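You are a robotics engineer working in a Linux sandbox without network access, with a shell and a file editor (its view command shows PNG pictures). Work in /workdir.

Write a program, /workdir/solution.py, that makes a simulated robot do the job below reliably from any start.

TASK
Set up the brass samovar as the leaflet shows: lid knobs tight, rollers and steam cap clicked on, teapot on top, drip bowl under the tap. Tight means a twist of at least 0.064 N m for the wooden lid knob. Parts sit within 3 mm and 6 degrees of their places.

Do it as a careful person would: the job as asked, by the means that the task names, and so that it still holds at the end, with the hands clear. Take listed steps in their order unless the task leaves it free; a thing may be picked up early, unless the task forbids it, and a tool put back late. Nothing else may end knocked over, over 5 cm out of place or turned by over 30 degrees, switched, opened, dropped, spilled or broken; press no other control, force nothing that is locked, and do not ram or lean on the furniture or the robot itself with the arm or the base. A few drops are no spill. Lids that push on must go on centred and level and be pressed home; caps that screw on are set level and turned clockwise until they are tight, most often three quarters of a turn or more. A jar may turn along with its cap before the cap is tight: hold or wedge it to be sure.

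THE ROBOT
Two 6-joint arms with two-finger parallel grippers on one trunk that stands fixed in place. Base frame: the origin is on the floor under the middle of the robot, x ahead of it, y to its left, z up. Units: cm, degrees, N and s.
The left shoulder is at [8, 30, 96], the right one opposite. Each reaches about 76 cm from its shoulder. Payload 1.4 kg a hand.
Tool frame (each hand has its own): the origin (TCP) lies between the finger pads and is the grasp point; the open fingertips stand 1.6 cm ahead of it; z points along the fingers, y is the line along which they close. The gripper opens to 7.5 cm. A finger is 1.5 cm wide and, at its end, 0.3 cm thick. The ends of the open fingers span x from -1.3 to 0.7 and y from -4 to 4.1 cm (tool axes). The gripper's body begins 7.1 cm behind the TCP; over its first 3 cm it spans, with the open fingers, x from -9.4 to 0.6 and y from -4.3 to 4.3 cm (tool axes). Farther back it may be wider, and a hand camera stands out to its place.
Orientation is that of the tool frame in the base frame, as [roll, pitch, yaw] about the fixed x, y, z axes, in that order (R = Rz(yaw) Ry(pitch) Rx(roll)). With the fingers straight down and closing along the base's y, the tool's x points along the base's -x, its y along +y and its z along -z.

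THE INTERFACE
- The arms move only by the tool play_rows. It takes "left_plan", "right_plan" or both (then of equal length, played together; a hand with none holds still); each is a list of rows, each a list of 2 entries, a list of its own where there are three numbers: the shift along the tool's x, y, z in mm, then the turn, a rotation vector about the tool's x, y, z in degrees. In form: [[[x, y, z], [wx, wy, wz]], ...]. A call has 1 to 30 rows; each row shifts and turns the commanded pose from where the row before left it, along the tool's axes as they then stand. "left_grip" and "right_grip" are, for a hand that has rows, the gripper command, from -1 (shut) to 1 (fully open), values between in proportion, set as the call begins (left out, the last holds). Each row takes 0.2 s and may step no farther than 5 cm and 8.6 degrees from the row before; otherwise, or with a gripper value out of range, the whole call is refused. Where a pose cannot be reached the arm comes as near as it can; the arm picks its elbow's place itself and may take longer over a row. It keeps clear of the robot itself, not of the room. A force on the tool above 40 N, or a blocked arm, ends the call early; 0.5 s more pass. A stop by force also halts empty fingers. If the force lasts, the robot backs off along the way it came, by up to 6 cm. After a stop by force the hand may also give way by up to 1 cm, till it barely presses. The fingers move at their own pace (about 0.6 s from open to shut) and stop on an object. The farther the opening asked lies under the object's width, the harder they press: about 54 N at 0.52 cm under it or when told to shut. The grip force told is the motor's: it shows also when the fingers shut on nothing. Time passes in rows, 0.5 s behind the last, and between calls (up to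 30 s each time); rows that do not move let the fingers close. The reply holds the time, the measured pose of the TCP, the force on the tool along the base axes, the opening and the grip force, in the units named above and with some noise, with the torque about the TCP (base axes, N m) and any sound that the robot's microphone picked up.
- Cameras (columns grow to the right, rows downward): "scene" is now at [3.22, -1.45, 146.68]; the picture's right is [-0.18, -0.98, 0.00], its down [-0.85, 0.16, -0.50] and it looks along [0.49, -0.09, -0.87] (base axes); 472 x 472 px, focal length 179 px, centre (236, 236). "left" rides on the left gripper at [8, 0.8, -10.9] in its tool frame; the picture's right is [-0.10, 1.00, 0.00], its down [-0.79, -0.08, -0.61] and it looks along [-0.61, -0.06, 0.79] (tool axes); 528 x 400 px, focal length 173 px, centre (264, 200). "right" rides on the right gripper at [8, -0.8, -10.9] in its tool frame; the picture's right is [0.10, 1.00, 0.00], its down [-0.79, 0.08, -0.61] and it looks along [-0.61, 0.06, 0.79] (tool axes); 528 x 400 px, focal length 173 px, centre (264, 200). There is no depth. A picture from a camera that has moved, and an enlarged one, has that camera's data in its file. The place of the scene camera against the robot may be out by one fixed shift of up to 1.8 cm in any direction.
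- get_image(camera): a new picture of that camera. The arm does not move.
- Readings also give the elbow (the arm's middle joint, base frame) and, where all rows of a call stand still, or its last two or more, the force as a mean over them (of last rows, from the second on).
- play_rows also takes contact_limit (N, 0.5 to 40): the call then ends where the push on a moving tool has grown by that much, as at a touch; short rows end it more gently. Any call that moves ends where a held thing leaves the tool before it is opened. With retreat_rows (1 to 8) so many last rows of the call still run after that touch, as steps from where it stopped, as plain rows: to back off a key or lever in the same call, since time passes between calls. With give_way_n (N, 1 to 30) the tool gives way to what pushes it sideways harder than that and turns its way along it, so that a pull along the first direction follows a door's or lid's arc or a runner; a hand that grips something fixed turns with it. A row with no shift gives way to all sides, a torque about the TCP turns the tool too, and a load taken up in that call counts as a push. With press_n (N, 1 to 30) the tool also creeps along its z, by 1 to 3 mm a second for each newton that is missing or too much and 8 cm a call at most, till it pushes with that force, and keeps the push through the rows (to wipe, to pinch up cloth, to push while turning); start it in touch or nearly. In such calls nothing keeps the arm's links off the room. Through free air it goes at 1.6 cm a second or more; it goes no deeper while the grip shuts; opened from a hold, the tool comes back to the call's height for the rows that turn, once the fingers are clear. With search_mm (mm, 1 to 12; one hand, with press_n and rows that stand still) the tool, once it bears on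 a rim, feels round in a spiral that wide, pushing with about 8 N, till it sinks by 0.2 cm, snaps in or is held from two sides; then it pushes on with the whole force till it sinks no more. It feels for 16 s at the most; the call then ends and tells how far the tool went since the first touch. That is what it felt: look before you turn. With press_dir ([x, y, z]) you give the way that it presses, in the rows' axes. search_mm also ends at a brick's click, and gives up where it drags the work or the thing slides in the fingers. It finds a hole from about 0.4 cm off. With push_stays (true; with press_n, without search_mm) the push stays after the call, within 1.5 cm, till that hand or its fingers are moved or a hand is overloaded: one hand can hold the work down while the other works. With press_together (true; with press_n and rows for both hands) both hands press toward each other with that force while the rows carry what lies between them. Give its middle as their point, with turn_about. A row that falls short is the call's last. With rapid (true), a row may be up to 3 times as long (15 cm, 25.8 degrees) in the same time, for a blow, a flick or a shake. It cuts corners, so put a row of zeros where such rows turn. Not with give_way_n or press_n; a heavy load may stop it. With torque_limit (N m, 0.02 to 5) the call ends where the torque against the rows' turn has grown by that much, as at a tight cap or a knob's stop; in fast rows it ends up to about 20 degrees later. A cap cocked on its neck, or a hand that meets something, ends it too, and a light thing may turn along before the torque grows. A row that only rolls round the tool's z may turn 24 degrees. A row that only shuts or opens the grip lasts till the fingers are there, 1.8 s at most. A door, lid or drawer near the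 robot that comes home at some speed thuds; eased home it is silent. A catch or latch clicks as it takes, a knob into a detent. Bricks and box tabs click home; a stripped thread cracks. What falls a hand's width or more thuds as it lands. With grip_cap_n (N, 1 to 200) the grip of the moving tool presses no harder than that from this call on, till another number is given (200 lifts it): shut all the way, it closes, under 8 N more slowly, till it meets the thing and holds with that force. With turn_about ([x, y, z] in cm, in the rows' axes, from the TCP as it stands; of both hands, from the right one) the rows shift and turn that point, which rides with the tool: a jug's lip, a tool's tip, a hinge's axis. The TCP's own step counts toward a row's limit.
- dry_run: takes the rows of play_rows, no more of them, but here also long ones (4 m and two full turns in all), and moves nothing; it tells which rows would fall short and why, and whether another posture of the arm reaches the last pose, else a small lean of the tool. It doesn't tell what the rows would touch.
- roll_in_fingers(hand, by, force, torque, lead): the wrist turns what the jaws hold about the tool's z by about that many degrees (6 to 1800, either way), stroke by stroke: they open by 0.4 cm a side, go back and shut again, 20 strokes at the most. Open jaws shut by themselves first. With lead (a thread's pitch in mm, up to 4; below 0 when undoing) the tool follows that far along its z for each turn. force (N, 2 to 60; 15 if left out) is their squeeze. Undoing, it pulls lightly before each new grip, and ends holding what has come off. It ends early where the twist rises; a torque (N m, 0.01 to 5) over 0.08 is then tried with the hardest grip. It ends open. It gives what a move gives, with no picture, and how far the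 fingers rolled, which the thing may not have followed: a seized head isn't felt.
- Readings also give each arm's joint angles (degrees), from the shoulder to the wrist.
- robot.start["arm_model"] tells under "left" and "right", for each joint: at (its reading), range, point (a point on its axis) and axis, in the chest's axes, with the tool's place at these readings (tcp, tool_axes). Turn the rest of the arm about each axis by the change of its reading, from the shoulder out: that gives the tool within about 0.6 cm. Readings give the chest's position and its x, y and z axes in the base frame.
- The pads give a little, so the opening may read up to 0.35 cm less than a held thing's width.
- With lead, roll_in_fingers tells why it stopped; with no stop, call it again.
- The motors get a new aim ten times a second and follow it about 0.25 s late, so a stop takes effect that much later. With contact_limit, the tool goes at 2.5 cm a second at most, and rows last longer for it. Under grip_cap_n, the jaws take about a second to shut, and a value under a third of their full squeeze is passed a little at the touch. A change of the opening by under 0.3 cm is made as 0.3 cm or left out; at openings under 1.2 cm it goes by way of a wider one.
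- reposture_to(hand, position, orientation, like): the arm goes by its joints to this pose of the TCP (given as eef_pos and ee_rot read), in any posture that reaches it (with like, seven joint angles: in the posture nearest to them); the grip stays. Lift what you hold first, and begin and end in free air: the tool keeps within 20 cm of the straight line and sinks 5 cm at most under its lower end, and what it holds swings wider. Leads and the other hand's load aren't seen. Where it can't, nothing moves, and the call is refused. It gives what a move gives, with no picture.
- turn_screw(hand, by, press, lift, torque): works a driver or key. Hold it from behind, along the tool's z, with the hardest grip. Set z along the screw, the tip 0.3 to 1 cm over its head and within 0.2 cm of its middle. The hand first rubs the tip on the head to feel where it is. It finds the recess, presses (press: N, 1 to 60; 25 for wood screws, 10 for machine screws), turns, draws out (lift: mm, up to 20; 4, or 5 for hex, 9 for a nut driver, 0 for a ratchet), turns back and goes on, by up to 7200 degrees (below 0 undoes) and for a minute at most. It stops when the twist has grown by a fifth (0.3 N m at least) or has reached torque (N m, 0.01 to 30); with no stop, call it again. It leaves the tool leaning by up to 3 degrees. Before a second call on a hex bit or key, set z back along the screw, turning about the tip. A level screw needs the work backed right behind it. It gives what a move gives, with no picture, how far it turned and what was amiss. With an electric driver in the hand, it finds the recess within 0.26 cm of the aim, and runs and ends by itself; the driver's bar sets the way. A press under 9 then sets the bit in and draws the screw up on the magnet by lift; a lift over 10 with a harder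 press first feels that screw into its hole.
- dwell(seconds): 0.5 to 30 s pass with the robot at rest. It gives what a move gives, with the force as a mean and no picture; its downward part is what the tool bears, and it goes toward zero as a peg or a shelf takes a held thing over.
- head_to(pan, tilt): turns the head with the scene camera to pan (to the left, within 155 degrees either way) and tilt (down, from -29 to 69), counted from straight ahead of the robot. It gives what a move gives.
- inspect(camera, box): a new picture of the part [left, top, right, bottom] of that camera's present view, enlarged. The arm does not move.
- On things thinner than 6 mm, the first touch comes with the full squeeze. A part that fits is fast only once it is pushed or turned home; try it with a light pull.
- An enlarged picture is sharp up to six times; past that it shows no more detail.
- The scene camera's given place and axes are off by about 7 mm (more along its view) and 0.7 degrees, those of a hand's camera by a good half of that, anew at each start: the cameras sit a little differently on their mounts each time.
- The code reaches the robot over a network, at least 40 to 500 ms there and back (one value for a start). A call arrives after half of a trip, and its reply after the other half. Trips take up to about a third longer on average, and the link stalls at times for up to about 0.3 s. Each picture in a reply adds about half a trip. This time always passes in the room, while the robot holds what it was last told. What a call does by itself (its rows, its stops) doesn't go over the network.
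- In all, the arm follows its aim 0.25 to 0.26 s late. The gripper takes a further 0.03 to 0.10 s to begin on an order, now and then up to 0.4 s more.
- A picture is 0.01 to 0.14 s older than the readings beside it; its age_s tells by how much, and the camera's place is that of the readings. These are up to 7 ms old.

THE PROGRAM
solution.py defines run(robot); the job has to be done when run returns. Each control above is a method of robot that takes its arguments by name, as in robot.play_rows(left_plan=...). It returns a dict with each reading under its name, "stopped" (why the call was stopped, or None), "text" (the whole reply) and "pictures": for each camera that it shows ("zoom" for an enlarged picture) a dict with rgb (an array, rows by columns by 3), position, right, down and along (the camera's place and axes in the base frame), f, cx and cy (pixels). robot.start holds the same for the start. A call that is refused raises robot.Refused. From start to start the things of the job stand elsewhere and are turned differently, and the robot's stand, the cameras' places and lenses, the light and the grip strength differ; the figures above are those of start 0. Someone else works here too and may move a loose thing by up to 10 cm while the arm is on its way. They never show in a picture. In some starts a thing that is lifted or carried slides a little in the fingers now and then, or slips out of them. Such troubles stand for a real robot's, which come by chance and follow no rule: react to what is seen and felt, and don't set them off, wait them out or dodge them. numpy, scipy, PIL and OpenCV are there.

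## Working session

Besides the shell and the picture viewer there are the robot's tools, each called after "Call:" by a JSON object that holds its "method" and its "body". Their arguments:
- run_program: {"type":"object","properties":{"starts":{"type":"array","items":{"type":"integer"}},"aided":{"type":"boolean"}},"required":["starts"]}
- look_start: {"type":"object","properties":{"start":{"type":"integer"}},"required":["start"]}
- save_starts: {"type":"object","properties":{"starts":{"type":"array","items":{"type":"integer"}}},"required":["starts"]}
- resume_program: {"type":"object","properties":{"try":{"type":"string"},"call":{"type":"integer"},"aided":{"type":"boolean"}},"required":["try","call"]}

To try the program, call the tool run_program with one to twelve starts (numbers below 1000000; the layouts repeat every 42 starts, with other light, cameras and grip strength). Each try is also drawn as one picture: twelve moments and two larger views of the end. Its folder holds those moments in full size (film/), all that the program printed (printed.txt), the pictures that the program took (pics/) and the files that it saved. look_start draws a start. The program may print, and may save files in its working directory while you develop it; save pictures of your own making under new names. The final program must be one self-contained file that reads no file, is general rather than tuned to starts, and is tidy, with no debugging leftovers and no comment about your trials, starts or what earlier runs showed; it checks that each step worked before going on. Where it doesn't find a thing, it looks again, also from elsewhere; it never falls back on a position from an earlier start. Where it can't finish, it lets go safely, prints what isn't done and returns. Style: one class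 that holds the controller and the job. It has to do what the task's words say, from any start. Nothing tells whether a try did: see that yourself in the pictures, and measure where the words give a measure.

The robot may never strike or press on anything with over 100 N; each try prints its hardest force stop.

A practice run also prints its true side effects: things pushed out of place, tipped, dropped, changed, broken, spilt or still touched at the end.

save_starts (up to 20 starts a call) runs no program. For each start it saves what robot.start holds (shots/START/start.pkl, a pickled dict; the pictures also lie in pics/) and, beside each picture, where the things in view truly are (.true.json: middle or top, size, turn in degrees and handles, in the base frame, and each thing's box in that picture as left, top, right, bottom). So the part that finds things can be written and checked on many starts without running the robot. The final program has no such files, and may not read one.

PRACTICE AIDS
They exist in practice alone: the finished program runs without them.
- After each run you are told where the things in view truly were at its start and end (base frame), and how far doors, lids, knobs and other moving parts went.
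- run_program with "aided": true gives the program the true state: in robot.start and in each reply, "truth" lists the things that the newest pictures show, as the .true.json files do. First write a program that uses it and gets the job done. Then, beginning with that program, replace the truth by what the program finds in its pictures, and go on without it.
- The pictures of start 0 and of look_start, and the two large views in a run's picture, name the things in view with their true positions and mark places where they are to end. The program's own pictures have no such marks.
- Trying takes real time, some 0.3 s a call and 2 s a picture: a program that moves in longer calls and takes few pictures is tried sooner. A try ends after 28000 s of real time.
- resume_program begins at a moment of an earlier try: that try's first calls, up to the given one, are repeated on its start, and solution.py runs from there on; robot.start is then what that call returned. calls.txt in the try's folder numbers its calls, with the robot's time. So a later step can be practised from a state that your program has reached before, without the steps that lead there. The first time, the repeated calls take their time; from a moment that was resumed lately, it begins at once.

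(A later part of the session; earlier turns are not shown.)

View /workdir/runs/042_start17/film.png

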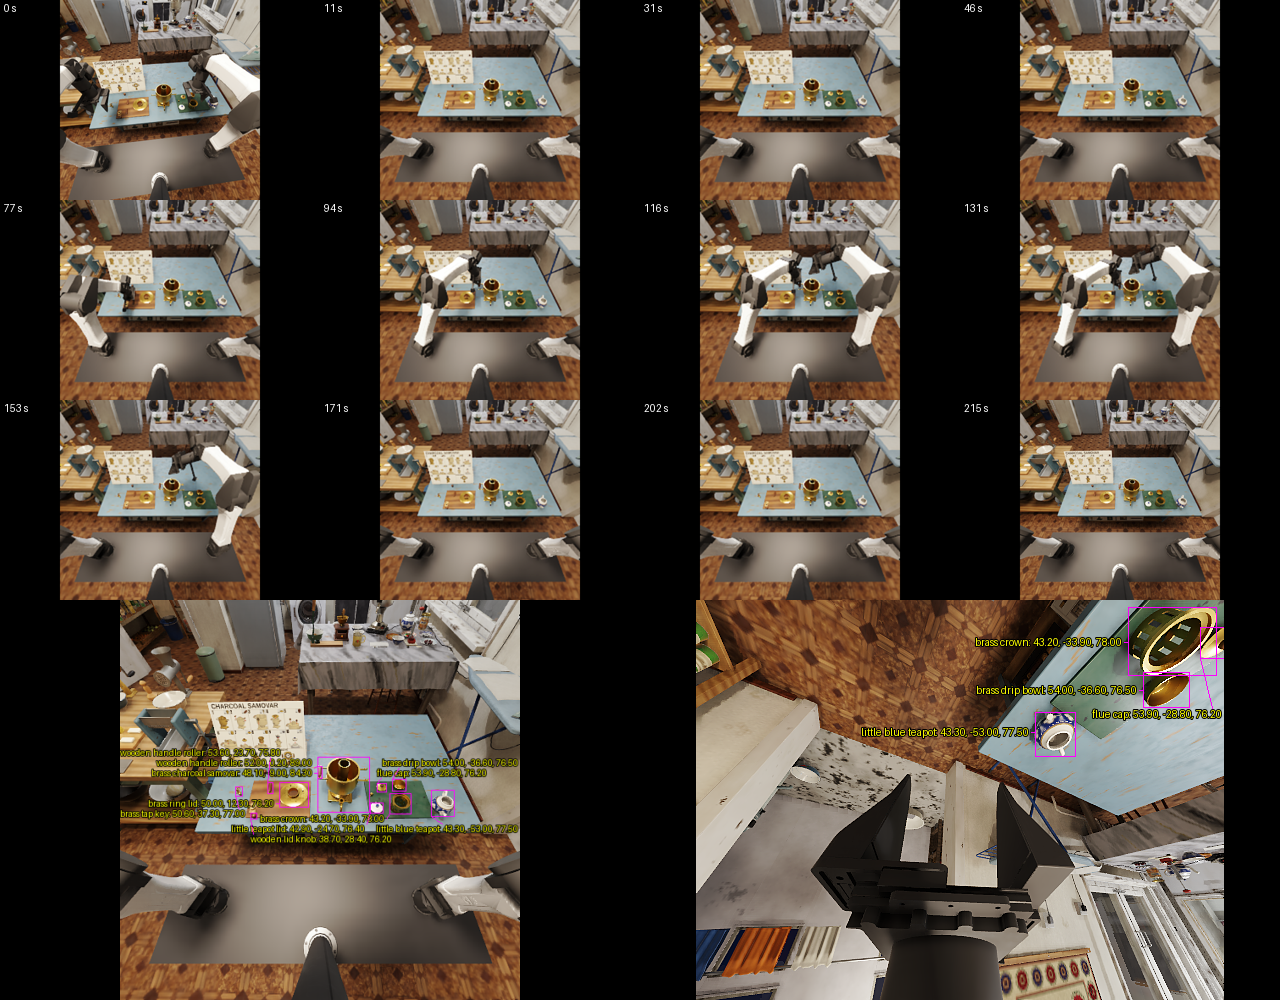

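```bash
cd /workdir; cat src/g_see.py; head -30 runs/042_start17/log.txt | cut -c1-260
```

```text
    # ------------------------------------------------------------ seeing the table

    def floor(self, points, reach=0.0):
        """The height of the table or board under the points, or within reach of them."""
        height = np.full(np.shape(points)[:-1], TABLE_HEIGHT)
        for board in self.boards:
            height += (np.abs(apply(inv(board.T), points)[..., :2]) - BOARD_HALF).max(-1) < reach
        return height

    def mosaic(self, arm=None):
        """The table as a hand sees it, or else the head, put together from enlarged pictures."""
        name, camera = (arm.name, arm.camera) if arm else ('scene', self.head)
        lens = Picture(self.robot.start['pictures'][name], camera)
        side, low, high = lens.size // (3 if arm else 6), np.zeros(2, int), lens.size
        if not arm:
            corners = lens.project(np.array(list(itertools.product((18, 78), (-72, 58), (74, 82)))))[0].astype(int)
            low, high = corners.min(0), corners.max(0)
        span = np.minimum(-((low - high) // side), lens.size // side) * side
        low = np.clip(low, 0, lens.size - span)
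        us, vs = map(range, low, low + span, side)
        tiles = [[self.enlarged(name, np.r_[u, v, side + [u, v]]) for u in us] for v in vs]
        rgb = np.vstack([np.hstack([tile['rgb'] for tile in row]) for row in tiles])
        return Picture(dict(tiles[0][0], rgb=rgb), camera)

    def enlarged(self, name, box):
        return self.robot.inspect(camera=name, box=[int(edge) for edge in box])['pictures']['zoom']

    def locate_fixture(self, picture, shape, xs, ys, yaws, step):
        """The best place for an upright thing within the ranges, block by block."""
        best = -1, None
        for x, y in itertools.product(np.arange(xs[0] + 7, xs[1] + 7, 14), np.arange(ys[0] + 7, ys[1] + 7, 14)):
            for yaw in yaws:
                thing = Frame(upright((x, y, TABLE_HEIGHT), yaw), shape)
                picture.things = [thing]
                score = snap([picture], thing, grid_moves(thing.T, (7, 7, 0, 0, 0, 4), (step, step, 1, 1, 1, 2)), step)
                best = max(best, (score, thing), key=first)
        return best[1]

    def find_fixtures(self, picture):
        """Finds the samovar, the boards, the table and the leaflet, and by them the head camera's true pose."""
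        coarse = picture.cut(np.array([50, 0, TABLE_HEIGHT]), 200, [], 3)
        self.samovar = self.locate_fixture(coarse, SAMOVAR, (32, 74), (-28, 14), (-9, 0, 9), 0.5)
        x, y = self.samovar.T[:2, 3]
        self.boards = [self.locate_fixture(coarse, shape, (x - 22, x + 6), (y + side - 14, y + side + 14), (-9, 0, 9), 0.6)
                       for shape, side in ((CUTTING_BOARD, 29), (GREEN_BOARD, -29))]
        self.table = self.locate_fixture(coarse, TABLE, (x - 38, x - 10), (y - 14, y + 14), (0,), 0.7)
        coarse.things = picture.things = [self.samovar, *self.boards, self.table]
        free = {thing: [1, 1, 0, 0, 0, 2] for thing in picture.things}
        fit([coarse], {self.head: [1.3, 1.3, 1.5, 0.7, 0.7, 0.7], **free}, (1, 0.7, 0.5, 0.3))
        for thing in picture.things:
            search([coarse], thing, [0.4, 0.4, 0, 0, 0, 1.5], (0.4, 0.2), 500)
        fit([picture], {self.head: [1.3, 1.3, 1.5, 0.7, 0.7, 0.7], **free}, (0.4, 0.25, 0.15, 0.1, 0.06),
            {self.head: np.eye(4)})
        if min(picture.support(thing)[0] for thing in picture.things[:3]) < 0.45:
            raise Failed('the samovar and its boards were not found')
        x, y = self.boards[0].T[:2, 3]
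        self.leaflet = self.locate_fixture(coarse, LEAFLET, (x + 8, x + 36), (y - 12, y + 16), (-18, -9, 0, 9, 18), 0.7)
        self.fixtures = picture.things + [self.leaflet]

    def aloft(self, part):
        return part.middle[2] > TABLE_HEIGHT + 7

    def resting_doubt(self, part, shift, yaw):
        """How far a part's pose may be off, given that it rests on the table or leans on a board's edge."""
        if self.aloft(part):
            return doubt_about(part, (shift, shift, shift), (4, 4, yaw))
        spread = self.floor(apply(part.world, part.shape.surface[::20]))
        if spread.min() < spread.max():
            return doubt_about(part, (shift, shift, 1.5 * shift), (35 * shift, 35 * shift, yaw))
        lean = 0.5 if abs(part.world[2, 2]) > 0.7 else 4
        return doubt_about(part, (shift, shift, 0.06), (lean, lean, yaw))

    def ground(self, part, picture):
        """Moves a part that seems to float over the table, or to be sunk in it, along the line of sight."""
        points, ray = apply(part.world, part.shape.surface), part.middle - picture.camera.world[:3, 3]
        rise = np.clip(0, (self.floor(points, -0.4) - points[:, 2]).max(), (self.floor(points, 0.3) - points[:, 2]).max())
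        if not self.aloft(part):
            part.move(pose(rise * ray / min(ray[2], -0.4 * norm(ray))))

    def rests(self, kind):
        return kind.rests + kind.falls * (kind in self.fallen)

    def guesses(self, picture, kind, spots):
        """The likeliest poses of a kind of part at the spots, by its colour and its edges."""
        size = int(kind.shape.reach * picture.f / norm(spots.mean(0) - picture.camera.world[:3, 3])) + 1
        share = cv2.blur(picture.coloured(kind.colour).astype(np.float32), (size, size))
        spots = spots[picture.sample(share, spots + Z * min(kind.shape.middle[2], 0.6 * kind.shape.reach)) > 0.1]
        blocks, found = np.floor(spots[:, :2] / 9) @ [1, 1000], []
        for block in np.unique(blocks):
            here = spots[blocks == block]
            for tilt in self.rests(kind):
                for yaw in kind.yaws(tilt, 360 if kind is LID else 20):
                    part = Part(kind, shifted(kind.resting(tilt, yaw), here.mean(0)))
                    picture.things, picture.screens = [part], []
                    found.append((snap([picture], part, untwist(np.c_[here - here.mean(0), 0 * here]), 0.2), part))
        chosen = []
        for _, part in sorted(found, key=first, reverse=True):
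            near = [other for other in chosen if norm(other.middle - part.middle) < 0.7 * kind.shape.reach]
            if len(near) < 3 and all(angle_between(other.T[:3, 2], part.T[:3, 2]) > 50 for other in near):
                chosen.append(part)
        return chosen[:8]

    def refine(self, pictures, part):
        """Fits a guess closely and returns how sure it is."""
        views = [picture.cut(part.middle, part.shape.reach + 1.5, [part]) for picture in pictures]
        search(views, part, self.resting_doubt(part, 0.25, 8), (0.2, 0.12, 0.07), 600)
        for shift in (0.25, 0.1):
            self.ground(part, pictures[0])
            fit(views, {part: self.resting_doubt(part, shift, 8)}, (0.6 * shift, 0.08))
        if part.kind.period and part.T[2, 2] > 0.7:
            tries, start = [], part.T
            for yaw in np.arange(0, part.kind.period, 4):
                part.T = start @ upright((0, 0, 0), yaw)
                tries.append((sum(view.support(part)[0] for view in views), part.T))
            part.T = max(tries, key=first)[1]
            fit(views, {part: self.resting_doubt(part, 0.15, 4)}, (0.15, 0.08))
        return np.average([view.score(part) for view in views], weights=[view.support(part)[1] + 1e-3 for view in views])

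    def spots(self, picture, step):
        """A grid of the places on the table where a part would show in the picture."""
        xs, ys = np.arange(0.3, 50, step), np.arange(0.3 - TABLE_SIZE[1] / 2, TABLE_SIZE[1] / 2, step)
        spots = apply(self.table.T, np.stack(np.meshgrid(xs, ys, 0), -1).reshape(-1, 3))
        spots[:, 2] = self.floor(spots)
        return spots[picture.holds(picture.project(spots + Z)[0], 12) & ~picture.hidden(spots + 1.2 * Z) & (spots[:, 0] < 78)]

    def colour_cast(self, picture):
        """How far the light and the camera shift the table's colour."""
        return np.median(picture.sample(picture.chroma, self.spots(picture, 2)), 0) - [-0.13, -0.02]

    def forget(self, part):
        self.parts = [other for other in self.parts if not other.carried_by(part)]

    def missing(self, kind):
        return KINDS.count(kind) - sum(part.kind is kind for part in self.parts)

    def refutations(self, part):
        """How often a closer look has shown no such part at its place."""
        return sum(other.kind is part.kind and norm(other.middle - part.middle) < 1.5 for other in self.refuted)

    def find_parts(self, picture):
        """Forgets the loose parts that the picture belies, and looks for those that are missing, the larger ones first."""
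        picture.things, picture.screens = [], self.fixtures + self.parts
        picture.cast = self.casts[picture.camera] = self.colour_cast(picture)
        near = 200 if picture.camera is self.head else 40
        for part in [part for part in self.parts if not part.parent and not self.aloft(part)]:
            in_view = picture.support(part)[1] > 30 and norm(part.middle - picture.camera.world[:3, 3]) < near
            if in_view and picture.score(part) < 0.4 and self.refine([picture], part) < 0.33:
                self.forget(part)
        picture.screens = self.fixtures + self.parts
        spots = self.spots(picture, 0.3)
        spots = spots[norm(spots - picture.camera.world[:3, 3], axis=1) < near]
        coarse = picture.cut(spots.mean(0), 200, [], 2)
        for kind in dict.fromkeys(KINDS):
            wanted = self.missing(kind)
            picture.screens = self.fixtures + self.parts
            scored = [(self.refine([picture], part) - 0.1 * self.refutations(part), part)
                      for part in (self.guesses(coarse, kind, spots) if wanted else [])]
            for score, part in sorted(scored, key=first, reverse=True):
                taken = cKDTree(np.vstack([apply(t.world, t.shape.surface) for t in self.parts + [self.samovar]]))
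                clash = (taken.query(apply(part.T, part.shape.surface[::5]), distance_upper_bound=0.3)[0] < 0.3).mean()
                if wanted and score > 0.36 and clash < 0.1:
                    self.parts.append(part)
                    picture.screens, wanted = [part], wanted - 1
                    spots = spots[~picture.hidden(spots + 0.7 * Z)]
  32 loose: lid(52,12,t0) teapot(45,-53,t0) crown(45,-34,t0) bowl(56,-36,t1) lid(45,-25,t0) cap(56,-29,t2) roller(45,24,t91) roller(75,-69,t74) key(52,37,t1) knob(65,28,t0) knob(40,28,t9) cap(52,-23,t0)
  36 pick handle roller left tilt 23 grip 1.7 1.15 at [45. 24. 76.] t 88
  52 watch [0.72, 0.61] [-0.6   0.4   2.92] d 0.51 tilt 1.6  t13 err [-0.  0.  0.]
  52 present left roller left tilt 25 in hand [-0.43 -0.    0.42]
  70 bed True [-0.07 -0.01 -0.01] tilt 0.8
  74 HEARD snap [np.float64(10.0), np.float64(0.0)]
  82 sits handle roller True [0.72, 0.7, 0.71] [ 0.   -0.03 -0.01] tilt 0.5 turn 0.0 true [ 0.01  9.39 15.  ] y86 t15 err [-0. -0. -0.]
CK 83 left roller t=147 cpu=33
  89 examine failed at [ 75.  -68.8  75.1]
Trouble 89: no hand finds a place to look from.
  95 examine failed at [ 75.  -68.8  75.1]
Trouble 95: no hand finds a place to look from.
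  101 examine failed at [ 75.  -68.8  75.1]
Trouble 101: no hand finds a place to look from.
  107 examine failed at [ 75.  -68.8  75.1]
Trouble 107: no hand finds a place to look from.
  112 examine failed at [ 75.  -68.8  75.1]
Trouble 112: no hand finds a place to look from.
  117 examine failed at [ 75.  -68.8  75.1]
Trouble 117: no hand finds a place to look from.
  122 examine failed at [ 75.  -68.8  75.1]
Trouble 122: no hand finds a place to look from.
  127 examine failed at [ 75.  -68.8  75.1]
Trouble 127: no hand finds a place to look from.
  132 examine failed at [ 75.  -68.8  75.1]
Trouble 132: no hand finds a place to look from.
  137 examine failed at [ 75.  -68.8  75.1]
Trouble 137: no hand finds a place to look from.
  142 examine failed at [ 75.  -68.8  75.1]
Trouble 142: no hand finds a place to look from.
```

```bash
cd /workdir; cat src/k_job.py
```

```text
    # ------------------------------------------------------------ handling parts

    def hover(self, arm, tool, opening, height=LIFT):
        """Takes an empty hand over a pose, with the other out of the way."""
        self.park(self.other(arm))
        self.travel(arm, shifted(tool, height * Z), opening)
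        self.register(arm)

    def sight(self, arm, part):
        """Fits a loose part and the hand near it to a new picture."""
        picture = self.picture(arm, part.middle, part.shape.reach + 1.5)
        view, start = picture.cut(part.middle, 2 * part.shape.reach + 3, [part]), part.T
        search([view], part, self.resting_doubt(part, 0.2, 3), (0.15, 0.08), 800)
        if view.score(part) < 0.3:
            self.recognise([picture], part)
            start = part.T
        self.observe([picture], {part: self.resting_doubt(part, 0.15, 4)}, (0.12, 0.08, 0.05), {part: start})
        if view.score(part) < 0.22:
            self.refute(part)
        return picture

    def pick(self, arm, part, hold, tool):
        """Takes a loose part and lifts it, unless it lies otherwise than was thought; tells whether it did."""
        kind = part.kind
        grip, planned = kind.grips[hold], tool @ inv(kind.tools[hold])
        part.setbacks[self.arms.index(arm), hold] += 0.4
        self.hover(arm, tool, grip.opening)
        for height in (2, 0.1):
            self.sight(arm, part)
            part.T = kind.nearest(part.T, planned)
            if norm(apply(part.T, grip.middle) - apply(planned, grip.middle)) > 1 or norm(rotvec(part.T @ inv(planned))) > 15:
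                part.examined = False
                self.back_off(arm, 2 * Z)
                return False
            self.follow(arm, [arm.reach(shifted(part.T @ kind.tools[hold], height * Z))], 0.8)
        self.settle(arm, part.T @ kind.tools[hold], within=0.18)
        self.lower(arm, shifted(part.T @ kind.tools[hold], -grip.sink * Z), Z)
        self.grip(arm, 0)
        part.examined = False
        if abs(arm.width - grip.width) > 0.5 or arm.width < 0.05:
            self.grip(arm, grip.opening)
            if self.aloft(part):
                self.refute(part)
            raise Failed(f'the fingers missed the {kind.name}')
        part.attach(arm.hand)
        part.T[1, 3] -= apply(part.T, grip.middle)[1]
        arm.held, arm.grasp, arm.chances = part, grip, 2
        self.withdraw(arm)
        self.check_hold(arm)
        return True

    def lose(self, arm):
        """Takes note that the held part has slipped out."""
        self.fallen.add(arm.held.kind)
        self.forget(arm.held)
        arm.held = None

    def hold_doubt(self, arm, scale=1.0):
        """How far a held part's pose may be off: it slides on the pads and swings between them."""
        A = inv(adjoint(arm.held.T)) @ adjoint(pose(Z * arm.grasp.depth))
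        return A @ np.diag((scale * np.array([0.2, 0.06, 0.2, 3, 5, 3])) ** 2) @ A.T

    def check_hold(self, arm):
        """Sees how the part lies in the fingers."""
        part = arm.held
        if arm.width < 0.05:
            self.lose(arm)
            raise Failed(f'the {part.kind.name} has slipped out')
        view = self.picture(arm, part.middle, part.shape.reach + 1.5).cut(part.middle, 2 * part.shape.reach + 3, [part])
        seek([view], part, self.hold_doubt(arm), -0.03)
        seek([view], part, self.hold_doubt(arm, 2.5))
        return view

    def carry(self, arm, choose):
        """Takes the held part to the start of a way to a place, both chosen anew if it slides; returns the two."""
        part = arm.held
        for _ in range(3):
            (place, way), before = choose(), part.T
            self.travel(arm, shifted(place, way[0]) @ inv(part.T))
            self.register(arm)
            self.check_hold(arm)
            if norm(rotvec(part.kind.nearest(part.T, before) @ inv(before))) < 6:
                break
        return place, way

    def release(self, arm):
        """Lets go of the held part and backs off."""
        arm.held.attach(None)
        arm.held = None
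        self.bear(arm)
        self.grip(arm, arm.grasp.opening)
        self.withdraw(arm)

    def put_down(self, arm, stop=None):
        """Stands the held part on the table, at the stop if one is given."""
        part, way = arm.held, [LIFT * Z]
        stop, _ = self.carry(arm, lambda: (self.easy_stop(arm), way) if stop is None else self.best_twin(arm, [(stop, way, 0)]))
        tip = apply(part.T, part.shape.middle)
        self.settle(arm, shifted(stop, 0.6 * Z) @ inv(part.T), tip)
        self.lower(arm, shifted(stop, -0.15 * Z) @ inv(part.T), tip)
        self.release(arm)

    def fetch(self, part, seat=None):
        """Brings a loose part into a hand, one that can set it on the seat if that is given, and returns that arm."""
        self.uncover(part)
        for _ in range(6):
            if not part.examined:
                self.examine(part)
            cost, arm, hold, tool, stop = self.plan(part, seat)
            if not np.isfinite(cost):
                self.make_room(part)
            elif self.pick(arm, part, hold, tool):
                if stop is None:
                    return arm
                self.put_down(arm, stop)
        raise Failed(f'no grip gets hold of the {part.kind.name}')

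    def make_room(self, part):
        """Moves a part from where no way leads on; if no grip reaches it, the nearest part that may be in the way."""
        tree = cKDTree(apply(part.T, part.shape.surface))
        gaps = {other: tree.query(apply(other.T, other.shape.surface))[0].min() for other in self.parts if not other.parent}
        for other in sorted(gaps, key=gaps.get):
            if gaps[other] < 10 and np.isfinite(self.plan(other)[0]):
                return self.put_down(self.fetch(other))
        part.examined = False
        raise Failed(f'no grip reaches the {part.kind.name}')

    def covers(self, part):
        return [other for other in self.parts if other.parent is part and not other.seat.fixing]

    def uncover(self, part):
        """Takes off what stands loosely on a part, and puts it down."""
        for cover in self.covers(part):
            cover.unset()
            self.put_down(self.fetch(cover))

    # ------------------------------------------------------------ setting parts

    def watch(self, arm, seat):
        """Measures the held part against its seat, from its own hand and from the other."""
        part, carrier = arm.held, self.carrier(seat)
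        pictures = self.views((part.middle + apply(self.goal(seat), part.shape.middle)) / 2, part.shape.reach + 2.5, 2)
        free = {part: self.hold_doubt(arm, 0.7)}
        if carrier is not self.samovar:
            free[carrier] = [0.05, 0.05, 0.03, 0.3, 0.3, 1]
        self.observe(pictures, free)
        if seek(pictures, part, self.hold_doubt(arm, 2.5)):
            self.observe(pictures, free)
        return pictures

    def present(self, arm, seat):
        """Brings the held part along a way to its seat, with the other hand looking on if there is room."""
        part, other = arm.held, self.other(arm)
        place, way = self.carry(arm, lambda: self.best_twin(arm, self.goals(seat)))
        arm.twin = inv(self.goal(seat)) @ place
        probes = apply(part.world, part.shape.surface[::20])
        probes = np.vstack([probes, probes - way[0] + seat.rims[-1] / 2 * Z])
        tool = self.viewpoint(other, probes, (8, 42), (20, 32), part.middle - arm.camera.world[:3, 3],
                              arm.reach(place @ inv(part.T)))
        if tool is not None:
            self.travel(other, tool, pace=4)
            self.register(other)
        self.watch(arm, seat)
        if len(way) > 1:
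            self.follow(arm, [arm.reach(shifted(self.seat_tool(arm, seat, 0)[0], way[-1]))], 1)

    def seat_tool(self, arm, seat, height):
        """The tool's pose that holds the part so high over its seat, and the part's lead in the tool's axes."""
        part = arm.held
        tool = shifted(self.goal(seat) @ arm.twin, height * Z) @ inv(part.T)
        if norm(rotvec(tool @ inv(arm.hand.T))) > 14:
            raise Failed(f'the {seat.name} has slid in the fingers')
        return tool, apply(part.T, part.kind.lead)

    def seat_offset(self, part, seat):
        """How far the part's lead is from its place."""
        return apply(part.world, part.kind.lead) - apply(self.goal(seat), part.kind.lead)

    def misfit(self, part, seat):
        """How far a part is off its seat: sideways and upward in cm, and its tilt in degrees."""
        goal = self.goal(seat)
        tilt, shift = angle_between(part.world[:3, 2], goal[:3, 2]), part.middle - apply(goal, part.shape.middle)
        return np.array([norm(shift[:2]), abs(shift[2]), min(tilt, 180 - tilt) if part.kind.reversible else tilt])

    def misturn(self, part):
        """By how many degrees a part is turned from its place."""
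        period = part.kind.period
        return wrap(heading((inv(self.goal(part.seat)) @ part.world)[:3, 0]), period) if period else 0

    def snapped(self):
        return 'snap' in self.heard or 'click' in self.heard

    def enter(self, arm, seat, rim, stray):
        """Aims the held part, off by the stray, and lowers it past a rim; tells whether it went in."""
        part = arm.held
        leeway = (10, 2, 0.4) if part.kind.reversible else (1.2, 1.2, 1.2 if part.kind.period else 10)
        self.settle(arm, *self.seat_tool(arm, seat, rim + HOVER), 0.35)
        for _ in range(3):
            self.watch(arm, seat)
            astray = norm(self.seat_offset(part, seat) - (rim + HOVER) * Z) > 0.7 or self.misfit(part, seat)[2] > 3
            if astray:
                self.settle(arm, *self.seat_tool(arm, seat, rim + HOVER), 0.35)
            tool, tip = self.seat_tool(arm, seat, rim)
            if not self.aim(arm, shifted(tool, stray), tip, leeway) and not astray:
                break
        height = max(rim - 1, seat.proud - 0.1, 0)
        self.lower(arm, *self.seat_tool(arm, seat, height))
        offset = self.seat_offset(part, seat)
        return self.snapped() or offset[2] < max(height, seat.proud) + 0.25 and norm(offset[:2]) < 0.5

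    def bed(self, arm, seat):
        """Eases a part that has gone in all the way down; tells whether it is seen to be in place."""
        for push in (2, 4, 6):
            if push == 2 and seat.fixing or self.seat_offset(arm.held, seat)[2] > seat.proud + 0.15:
                self.follow(arm, [arm.reach(self.seat_tool(arm, seat, 0)[0])], 0.7, push=-push * Z, lead=0.5, free=False)
        if arm.push.any():
            self.bear(arm, -0.5 * Z)
        self.watch(arm, seat)
        offset = self.seat_offset(arm.held, seat)
        if offset[2] < -0.7:
            raise Failed(f'the {seat.name} does not meet its seat')
        return self.snapped() or norm(offset[:2]) < 0.8 * (seat.limits[0] if seat.guided else OFF_CENTRE) and (
            offset[2] < seat.proud + 0.3)

    def insert(self, arm, seat):
        """Brings the held part down to its seat; where it lands on a rim or off its place, it is aimed again."""
        for rim in seat.rims:
            misses, trim = 0, np.zeros(3)
            for _ in range(8):
                if not self.enter(arm, seat, rim, 0.03 * misses * turn(Z * 137 * misses)[0] if seat.guided else trim):
                    misses += 1
                elif rim != seat.rims[-1] or self.bed(arm, seat):
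                    break
                else:
                    trim = np.clip(trim - self.seat_offset(arm.held, seat) * [0.5, 0.5, 0], -0.4, 0.4)
            else:
                raise Failed(f'the {seat.name} does not go in')

    def holds_fast(self, arm):
        """Tries the held part with a light pull."""
        height = arm.hand.T[2, 3]
        self.follow(arm, [arm.q - np.eye(6)[1] * 0.9], 0.5, lead=1.3, free=False)
        rise = arm.hand.T[2, 3] - height
        self.follow(arm, [arm.q + np.eye(6)[1] * 1.1 * rise], 0.5, free=False)
        return rise < 0.4

    def click(self, arm, seat):
        """Presses the held part ever harder until it catches."""
        way, strength = self.pressing(arm, arm.q)
        for push in np.arange(4, min(strength, 32) + 0.1, 2):
            if not self.snapped():
                self.bear(arm, push * way)
        self.bear(arm)
        if not self.snapped() and not self.holds_fast(arm):
            raise Failed(f'the {seat.name} does not click')

    def choose_part(self, seat):
        """The part to set next. One that went missing on its way to the seat is looked for there too."""
        if seat in self.begun and self.missing(seat.kind):
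            self.begun.remove(seat)
            self.parts.append(Part(seat.kind, shifted(self.goal(seat), seat.proud * Z)))
        loose = self.loose(seat.kind)
        loose = [part for part in loose if self.aloft(part)] or loose
        return min(loose, key=lambda part: self.plan(part, seat)[0]) if loose[1:] else loose[0]

    def set_part(self, seat):
        """Sets a part on its seat, unless it is found to be fixed there already."""
        arm = next((arm for arm in self.arms if arm.held), None)
        part = arm.held if arm else self.choose_part(seat)
        if not arm and seat in self.fixed and self.aloft(part):
            self.examine(part)
            if (self.misfit(part, seat) < seat.limits).all():
                return part.set(seat, self.carrier(seat))
        arm = arm or self.fetch(part, seat)
        self.begun.add(seat)
        self.heard = ''
        try:
            self.present(arm, seat)
            self.insert(arm, seat)
            if seat.fixing == 'click':
                self.click(arm, seat)
        except Failed:
            if not (arm.held and seat.fixing == 'click' and self.snapped()):
                raise
        if seat.fixing:
            self.fixed.add(seat)
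        try:
            self.release(arm)
        finally:
            part.set(seat, self.carrier(seat))

    # ------------------------------------------------------------ checking parts

    def sits(self, part, slack):
        """Looks at a part that has been let go on its seat, and tells whether it sits right, its turn aside."""
        lid = part.parent if part.seat.fixing else part
        if lid is self.carrier(SEATS[4]) is not self.samovar:
            self.lid_turn(lid)
        else:
            self.track_samovar()
        pictures = self.views(part.middle, part.shape.reach + 2.5)
        self.ground(part, pictures[0])
        free = {part: doubt_about(part, [0.15] * 3, [2, 2, 4]) if self.aloft(part) else self.resting_doubt(part, 0.15, 4)}
        self.observe(pictures, free)
        if seek(pictures, part, doubt_about(part, [0.3] * 3, [4, 4, 15])):
            self.observe(pictures, free)
        seen = any(support > 0.33 and count > 15 for support, count in (picture.support(part) for picture in pictures))
        return seen and (self.misfit(part, part.seat) < slack * part.seat.limits).all()

    def centred(self, part, slack):
        """Tells whether a part is near enough to its place, from the head's free view of it lying flat on its seat."""
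        for arm in self.arms:
            self.park(arm)
        self.track_samovar()
        picture = self.picture(None, part.middle, part.shape.reach + 2.5)
        picture.things, picture.screens = [part], picture.things + picture.screens
        height = TABLE_HEIGHT + sum(other.seat.T[2, 3] for other in self.parts if part.carried_by(other))
        x, y, _ = apply(part.world, Z * part.shape.middle[2])
        part.move(upright((x, y, height), heading(part.world[:3, 0])) @ inv(part.world))
        fit([picture], {part: doubt_about(part, (0.3, 0.3, 0), (0, 0, 3))}, (0.2, 0.1, 0.05))
        return norm(self.seat_offset(part, part.seat)[:2]) < slack * OFF_CENTRE

    def shake(self, seat):
        """Notes that the parts which work at this seat may have shaken are to be checked again."""
        for part in self.parts:
            part.checked &= part.kind not in seat.shakes

    def confirm(self, part):
        """Makes sure that a part sits right, by a second look if need be, and turns it to its place."""
        seat, probes = part.seat, apply(part.world, part.shape.surface[::20])
        screens = [thing for thing in [self.samovar, *self.parts] if thing is not part]
        if all(hidden_by(screens, arm.camera.world[:3, 3], probes).mean() > 0.7 for arm in self.watchers(part.middle)):
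            self.look_at(probes, (30, 60), (19, 25))
        for _ in range(6):
            slack = 1.3 if self.covers(part) else 1
            sits = self.sits(part, slack)
            if not sits or abs(self.misturn(part)) > slack * MISTURN and part.kind is not LID:
                self.look_at(probes, (30, 60), (19, 25))
                sits = self.sits(part, slack)
            if not (sits and (seat.guided or self.centred(part, slack))):
                part.unset()
                raise Failed(f'the {seat.name} does not sit right')
            if abs(self.misturn(part)) < slack * MISTURN:
                part.checked = True
                return
            self.uncover(part)
            self.shake(seat)
            self.turn_home(part)
        raise Failed(f'the {seat.name} does not turn to its place')

    def turn_home(self, part):
        """Turns a part toward its place where it stands."""
        kind, angle = part.kind, np.clip(-self.misturn(part), -30, 30)
        moves = np.array([turned(np.eye(4), Z * share * angle, part.world[:3, 3]) for share in np.linspace(0, 1, 9)])
        grip, self.scene = kind.grips[0], self.obstacles(part)
        costs, tools = self.hold_costs(kind, part.world, [LIFT * Z], [each is grip for each in kind.grips])
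        tree = self.obstacles(*(other for other in self.parts if other.carried_by(part)))
        costs += [self.reach_costs(arm, moves[-1] @ poses, np.full(len(poses), grip.opening), [], tree)
                  for arm, poses in zip(self.arms, tools)]
        if not np.isfinite(costs.min()):
            raise Failed(f'there is no room to turn the {kind.name}')
        side, hold = np.unravel_index(costs.argmin(), costs.shape)
        arm, tool = self.arms[side], tools[side, hold]
        self.hover(arm, tool, grip.opening)
        self.settle(arm, shifted(tool, 2 * Z), within=0.5)
        self.follow(arm, [arm.reach(tool)], 0.8)
        self.settle(arm, tool, within=0.18)
        self.grip(arm, 0, 12)
        start = shifted(tool, Z * (arm.hand.T[2, 3] - tool[2, 3]))
        self.sweep_arc(arm, moves @ start)
        beyond = np.clip(angle - rotvec(arm.hand.T @ inv(start))[2], -3, 3)
        if abs(beyond) > 1.2:
            self.sweep_arc(arm, [arm.hand.T, turned(moves[-1] @ start, Z * beyond / 2, part.world[:3, 3])])
        part.move(moves[-1])
        self.bear(arm)
        self.grip(arm, grip.opening)
        self.back_off(arm, LIFT * Z)

    # ------------------------------------------------------------ screwing

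    def lid_turn(self, lid):
        """Measures by how many degrees the lid has turned from its place."""
        self.track_samovar()
        pictures = self.views(lid.middle + Z, 8)
        for extent in (45, 12):
            snap(pictures, lid, grid_moves(lid.world, (0, 0, 0, 0, 0, extent), np.ones(6)), 0.15)
            self.observe(pictures, {lid: [0.03, 0.03, 0.02, 0.2, 0.2, 2]}, (0.15, 0.07))
        return self.misturn(lid)

    def twirl(self, arm, knob, tools, firm):
        """Turns a knob by one stroke, and returns how far it has dragged the hand.

        It runs down in a light grip, which slips before the samovar would rock; then the grip is firm.
        """
        tip, step, last, drag = Z * TURNING.depth, 0, len(tools) - 1, 0.0
        self.settle(arm, tools[0], tip, 0.4)
        self.grip(arm, 0, np.clip(14 + (knob.turned - THREAD) / 80, 14, 20) if firm else 2)
        start, onward = apply(arm.hand.T, tip), unit(np.cross(knob.middle - knob.parent.middle, Z))
        tools = shifted(tools, Z * (start - apply(tools[0], tip))[2])
        while step < last and drag < TIGHT_DRAG + 0.35:
            if abs(arm.width - TURNING.width) > 0.4:
                knob.checked = False
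                raise Failed(f'the fingers lost the {knob.seat.name}')
            onto = min(step + (last if not firm else 3 if drag < 0.4 else 1), last)
            self.sweep_arc(arm, tools[step:onto + 1], push=-0.5 * Z)
            step, drag = onto, firm * (apply(arm.hand.T, tip) - start) @ onward
        knob.turned += 5 * step
        knob.T = shifted(knob.seat.T, Z * knob.seat.proud * max(1 - knob.turned / THREAD, 0))
        if drag > 0.3:
            knob.parent.move(turned(np.eye(4), -Z * np.degrees(drag / 4.6), knob.parent.middle))
            self.bear(arm)
        self.grip(arm, TURNING.opening, 8)
        return step, drag

    def tighten(self, knob):
        """Screws a knob down, stroke by stroke, until it is tight or the lid has to be turned back.

        The joints' friction hides so small a twist as is asked. But a tight knob takes the loose lid along,
        and with it the hand against the arm's springiness; TIGHT_DRAG of that takes well over that twist.
        """
        lid, seat, tight = knob.parent, knob.seat, False
        before, lid.checked = self.lid_turn(lid), False
        arm, stroke = self.stroke(knob)
        step = len(stroke) // 2

        def tools():
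            return shifted(stroke, self.goal(seat)[:3, 3])

        self.hover(arm, tools()[step], TURNING.opening, 2.5)
        self.settle(arm, shifted(tools()[step], 2 * Z), Z * TURNING.depth, 0.6)
        self.follow(arm, [arm.reach(tools()[step])], 0.8)
        for count in range(1600 // (5 * len(stroke))):
            firm = knob.turned > THREAD - 80
            back = tools()[[step, *range(step, -1, -1), 0]]
            self.sweep_arc(arm, [back[0], *shifted(back, 0.55 * Z), shifted(back[-1], 0.2 * Z), back[-1]])
            step, drag = self.twirl(arm, knob, tools(), firm)
            if knob.turned > THREAD - 80 or count % 2:
                after = self.lid_turn(lid)
                tight, before = drag > TIGHT_DRAG and before - after > 7, after
                if tight or abs(after) > 18:
                    break
        self.back_off(arm, 2.5 * Z - 2 * arm.hand.T[:3, 2])
        self.confirm(knob)
        sunk = self.seat_offset(knob, seat)[2] < 0.17
        knob.fast, knob.stalled = tight and (sunk or knob.stalled), tight or knob.stalled
        if knob.turned > 2 * THREAD and not sunk and not knob.stalled:
            knob.unset()
            self.fixed.discard(seat)
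            raise Failed(f'the thread of the {seat.name} does not catch')

    # ------------------------------------------------------------ the job

    def begin(self):
        """Parks the arms, finds what is on the table and learns the errors of arms and cameras."""
        for arm in self.arms:
            arm.camera.T = inv(arm.links(self.first_readings[arm])[6]) @ camera_pose(self.robot.start['pictures'][arm.name])
            self.resync(arm)
            self.follow(arm, [arm.PARKED], 4, 7.5)
        self.take(self.robot.head_to(pan=RANDOM.uniform(-4, 4), tilt=RANDOM.uniform(54, 58)))
        self.head.parent.T = camera_pose(self.robot.get_image(camera='scene')['pictures']['scene'])
        picture = self.mosaic()
        self.find_fixtures(picture)
        for arm in self.arms:
            self.calibrate(arm)
            self.park(arm)
        self.find_parts(picture)

    def seated(self, seat):
        return next((part for part in self.parts if part.seat is seat), None)

    def open_seats(self):
        """The seats, in the leaflet's order, whose parts are yet to be set, checked or tightened."""
        return [seat for seat in SEATS if not ((part := self.seated(seat)) and part.checked and part.fast)]

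    def do_step(self, seat):
        """Sets, checks and tightens a part."""
        if not self.seated(seat):
            self.set_part(seat)
            self.shake(seat)
        part = self.seated(seat)
        if not part.checked:
            self.confirm(part)
        if not part.fast:
            self.tighten(part)

    def clear_hand(self, arm, keep=None):
        """Frees a hand from whatever it is at. What it holds is put down, unless it is of the kind to keep."""
        self.resync(arm)
        if arm.held and arm.width < 0.05:
            self.lose(arm)
        if not arm.held and arm.width < 6:
            self.grip(arm, arm.width + 1)
        if self.path_clearance(arm, arm.q[None], self.obstacles())[0] < 1 or self.under_tap(arm):
            self.withdraw(arm, LIFT * Z if arm.held else 2.5 * Z - 1.5 * arm.hand.T[:3, 2])
        if arm.held:
            arm.chances -= 1
            if arm.held.kind is not keep or arm.chances < 0:
                self.put_down(arm)
        if not arm.held:
            self.park(arm)

    def recover(self, seat):
        """Clears the hands after a step has failed, and looks where things are now."""
        for arm in sorted(self.arms, key=lambda arm: bool(arm.held)):
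            self.clear_hand(arm, seat.kind)
        self.track_samovar()
        picture = self.picture(None, self.samovar.middle + 5 * Z, 18)
        for part in self.parts:
            support, count = picture.support(part)
            part.checked &= count < 25 or support > 0.22
        if len(self.parts) < len(KINDS) and not any(arm.held for arm in self.arms):
            self.find_parts(self.mosaic())

    def run(self):
        """Does the job in the leaflet's order, tries again where a step fails, and tells what isn't done."""
        tries, troubled, troubles = Counter(), False, (Failed, self.robot.Refused, ValueError, LookupError, cv2.error)
        while self.open_seats() and tries[seat := self.open_seats()[0]] < TRIES:
            tries[seat] += 1
            try:
                if not self.parts:
                    self.begin()
                elif troubled:
                    self.recover(seat)
                troubled = False
                self.do_step(seat)
            except troubles as trouble:
                troubled = True
                tries[seat] += 6 * isinstance(trouble, Missing)
                self.report(trouble)
        for arm in sorted(self.arms, key=lambda arm: bool(arm.held)) if self.parts else ():
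            try:
                self.clear_hand(arm)
            except troubles as trouble:
                self.report(trouble)
        left = ', '.join(seat.name for seat in self.open_seats())
        print(f'Not done: {left}.' if left else 'The samovar is set up.')

    def report(self, trouble):
        print(f'Trouble: {trouble}.')


def run(robot):
    SamovarJob(robot).run()
```

```bash
cd /workdir; awk -v a=0 -v b=330 '{n=($1=="CK"||$1=="Trouble")?$2+0:$1+0} n>=a&&n<=b' runs/042_start9/log.txt | cut -c1-240
```

```text
  30 loose: lid(41,6,t1) teapot(33,-59,t11) crown(34,-41,t0) bowl(45,-44,t0) lid(53,-39,t0) cap(45,-36,t1) roller(34,18,t92) roller(44,18,t89) key(49,29,t1) knob(25,14,t1) knob(25,0,t1) cap(41,-31,t1)
  34 pick handle roller left tilt 18 grip 1.7 1.15 at [44. 18. 76.] t 92
  51 watch [0.7, 0.7] [0.12 0.31 2.4 ] d 0.36 tilt 0.2 4 err [ 0.1 -0.   0. ]
  51 present left roller left tilt 23 in hand [-0.24 -0.    0.15]
  73 bed True [-0.04 -0.03  0.02] tilt 0.7
  80 HEARD snap [np.float64(16.0), np.float64(0.0)]
  88 sits handle roller True [0.63, 0.67, 0.57] [-0.01 -0.04  0.02] tilt 0.5 turn 0.0 true [-0.03  9.44 15.  ] y91 t15 err [ 0.  -0.1  0. ]
CK 89 left roller t=149 cpu=34
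  96 pick handle roller left tilt 2 grip 1.7 1.15 at [35. 18. 76.] t 89
  114 put down planned [31.8 -5.6 74.7] t 90
  122 pick handle roller right tilt 9 grip 1.7 1.15 at [32. -6. 75.] t 88
Trouble 127: the handle roller is not where it seemed.
  147 loose: lid(41,6,t1) teapot(33,-59,t11) crown(34,-41,t0) bowl(45,-44,t0) lid(53,-39,t0) cap(45,-36,t1) key(49,29,t1) knob(25,14,t1) knob(25,0,t1) cap(41,-31,t1) roller(40,-8,t95)
  159 pick ring lid left tilt 0 grip 5.4 1.1 at [41.  6. 76.] t 0
  178 put down easy [37.9  5.4 76.3] t 2
  182 pick ring lid left tilt 0 grip 5.4 1.1 at [38.  5. 76.] t 0
  205 put down easy [37.9  5.2 76.2] t 2
  209 pick ring lid left tilt 0 grip 5.4 1.1 at [38.  5. 76.] t 0
  229 put down easy [37.7  5.3 76.3] t 3
  233 pick ring lid left tilt 0 grip 5.4 1.1 at [38.  5. 76.] t 0
  254 put down easy [37.8  5.3 76.4] t 2
  258 pick ring lid left tilt 0 grip 5.4 1.1 at [38.  5. 76.] t 0
  276 put down easy [37.9  5.3 76.3] t 2
  280 pick ring lid left tilt 0 grip 5.4 1.1 at [38.  5. 76.] t 0
  299 put down easy [37.7  5.4 76.3] t 3
Trouble 299: no grip gets hold of the handle roller.
  312 pick ring lid left tilt 0 grip 5.4 1.1 at [38.  5. 76.] t 0
LIMIT
The samovar is set up.
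```

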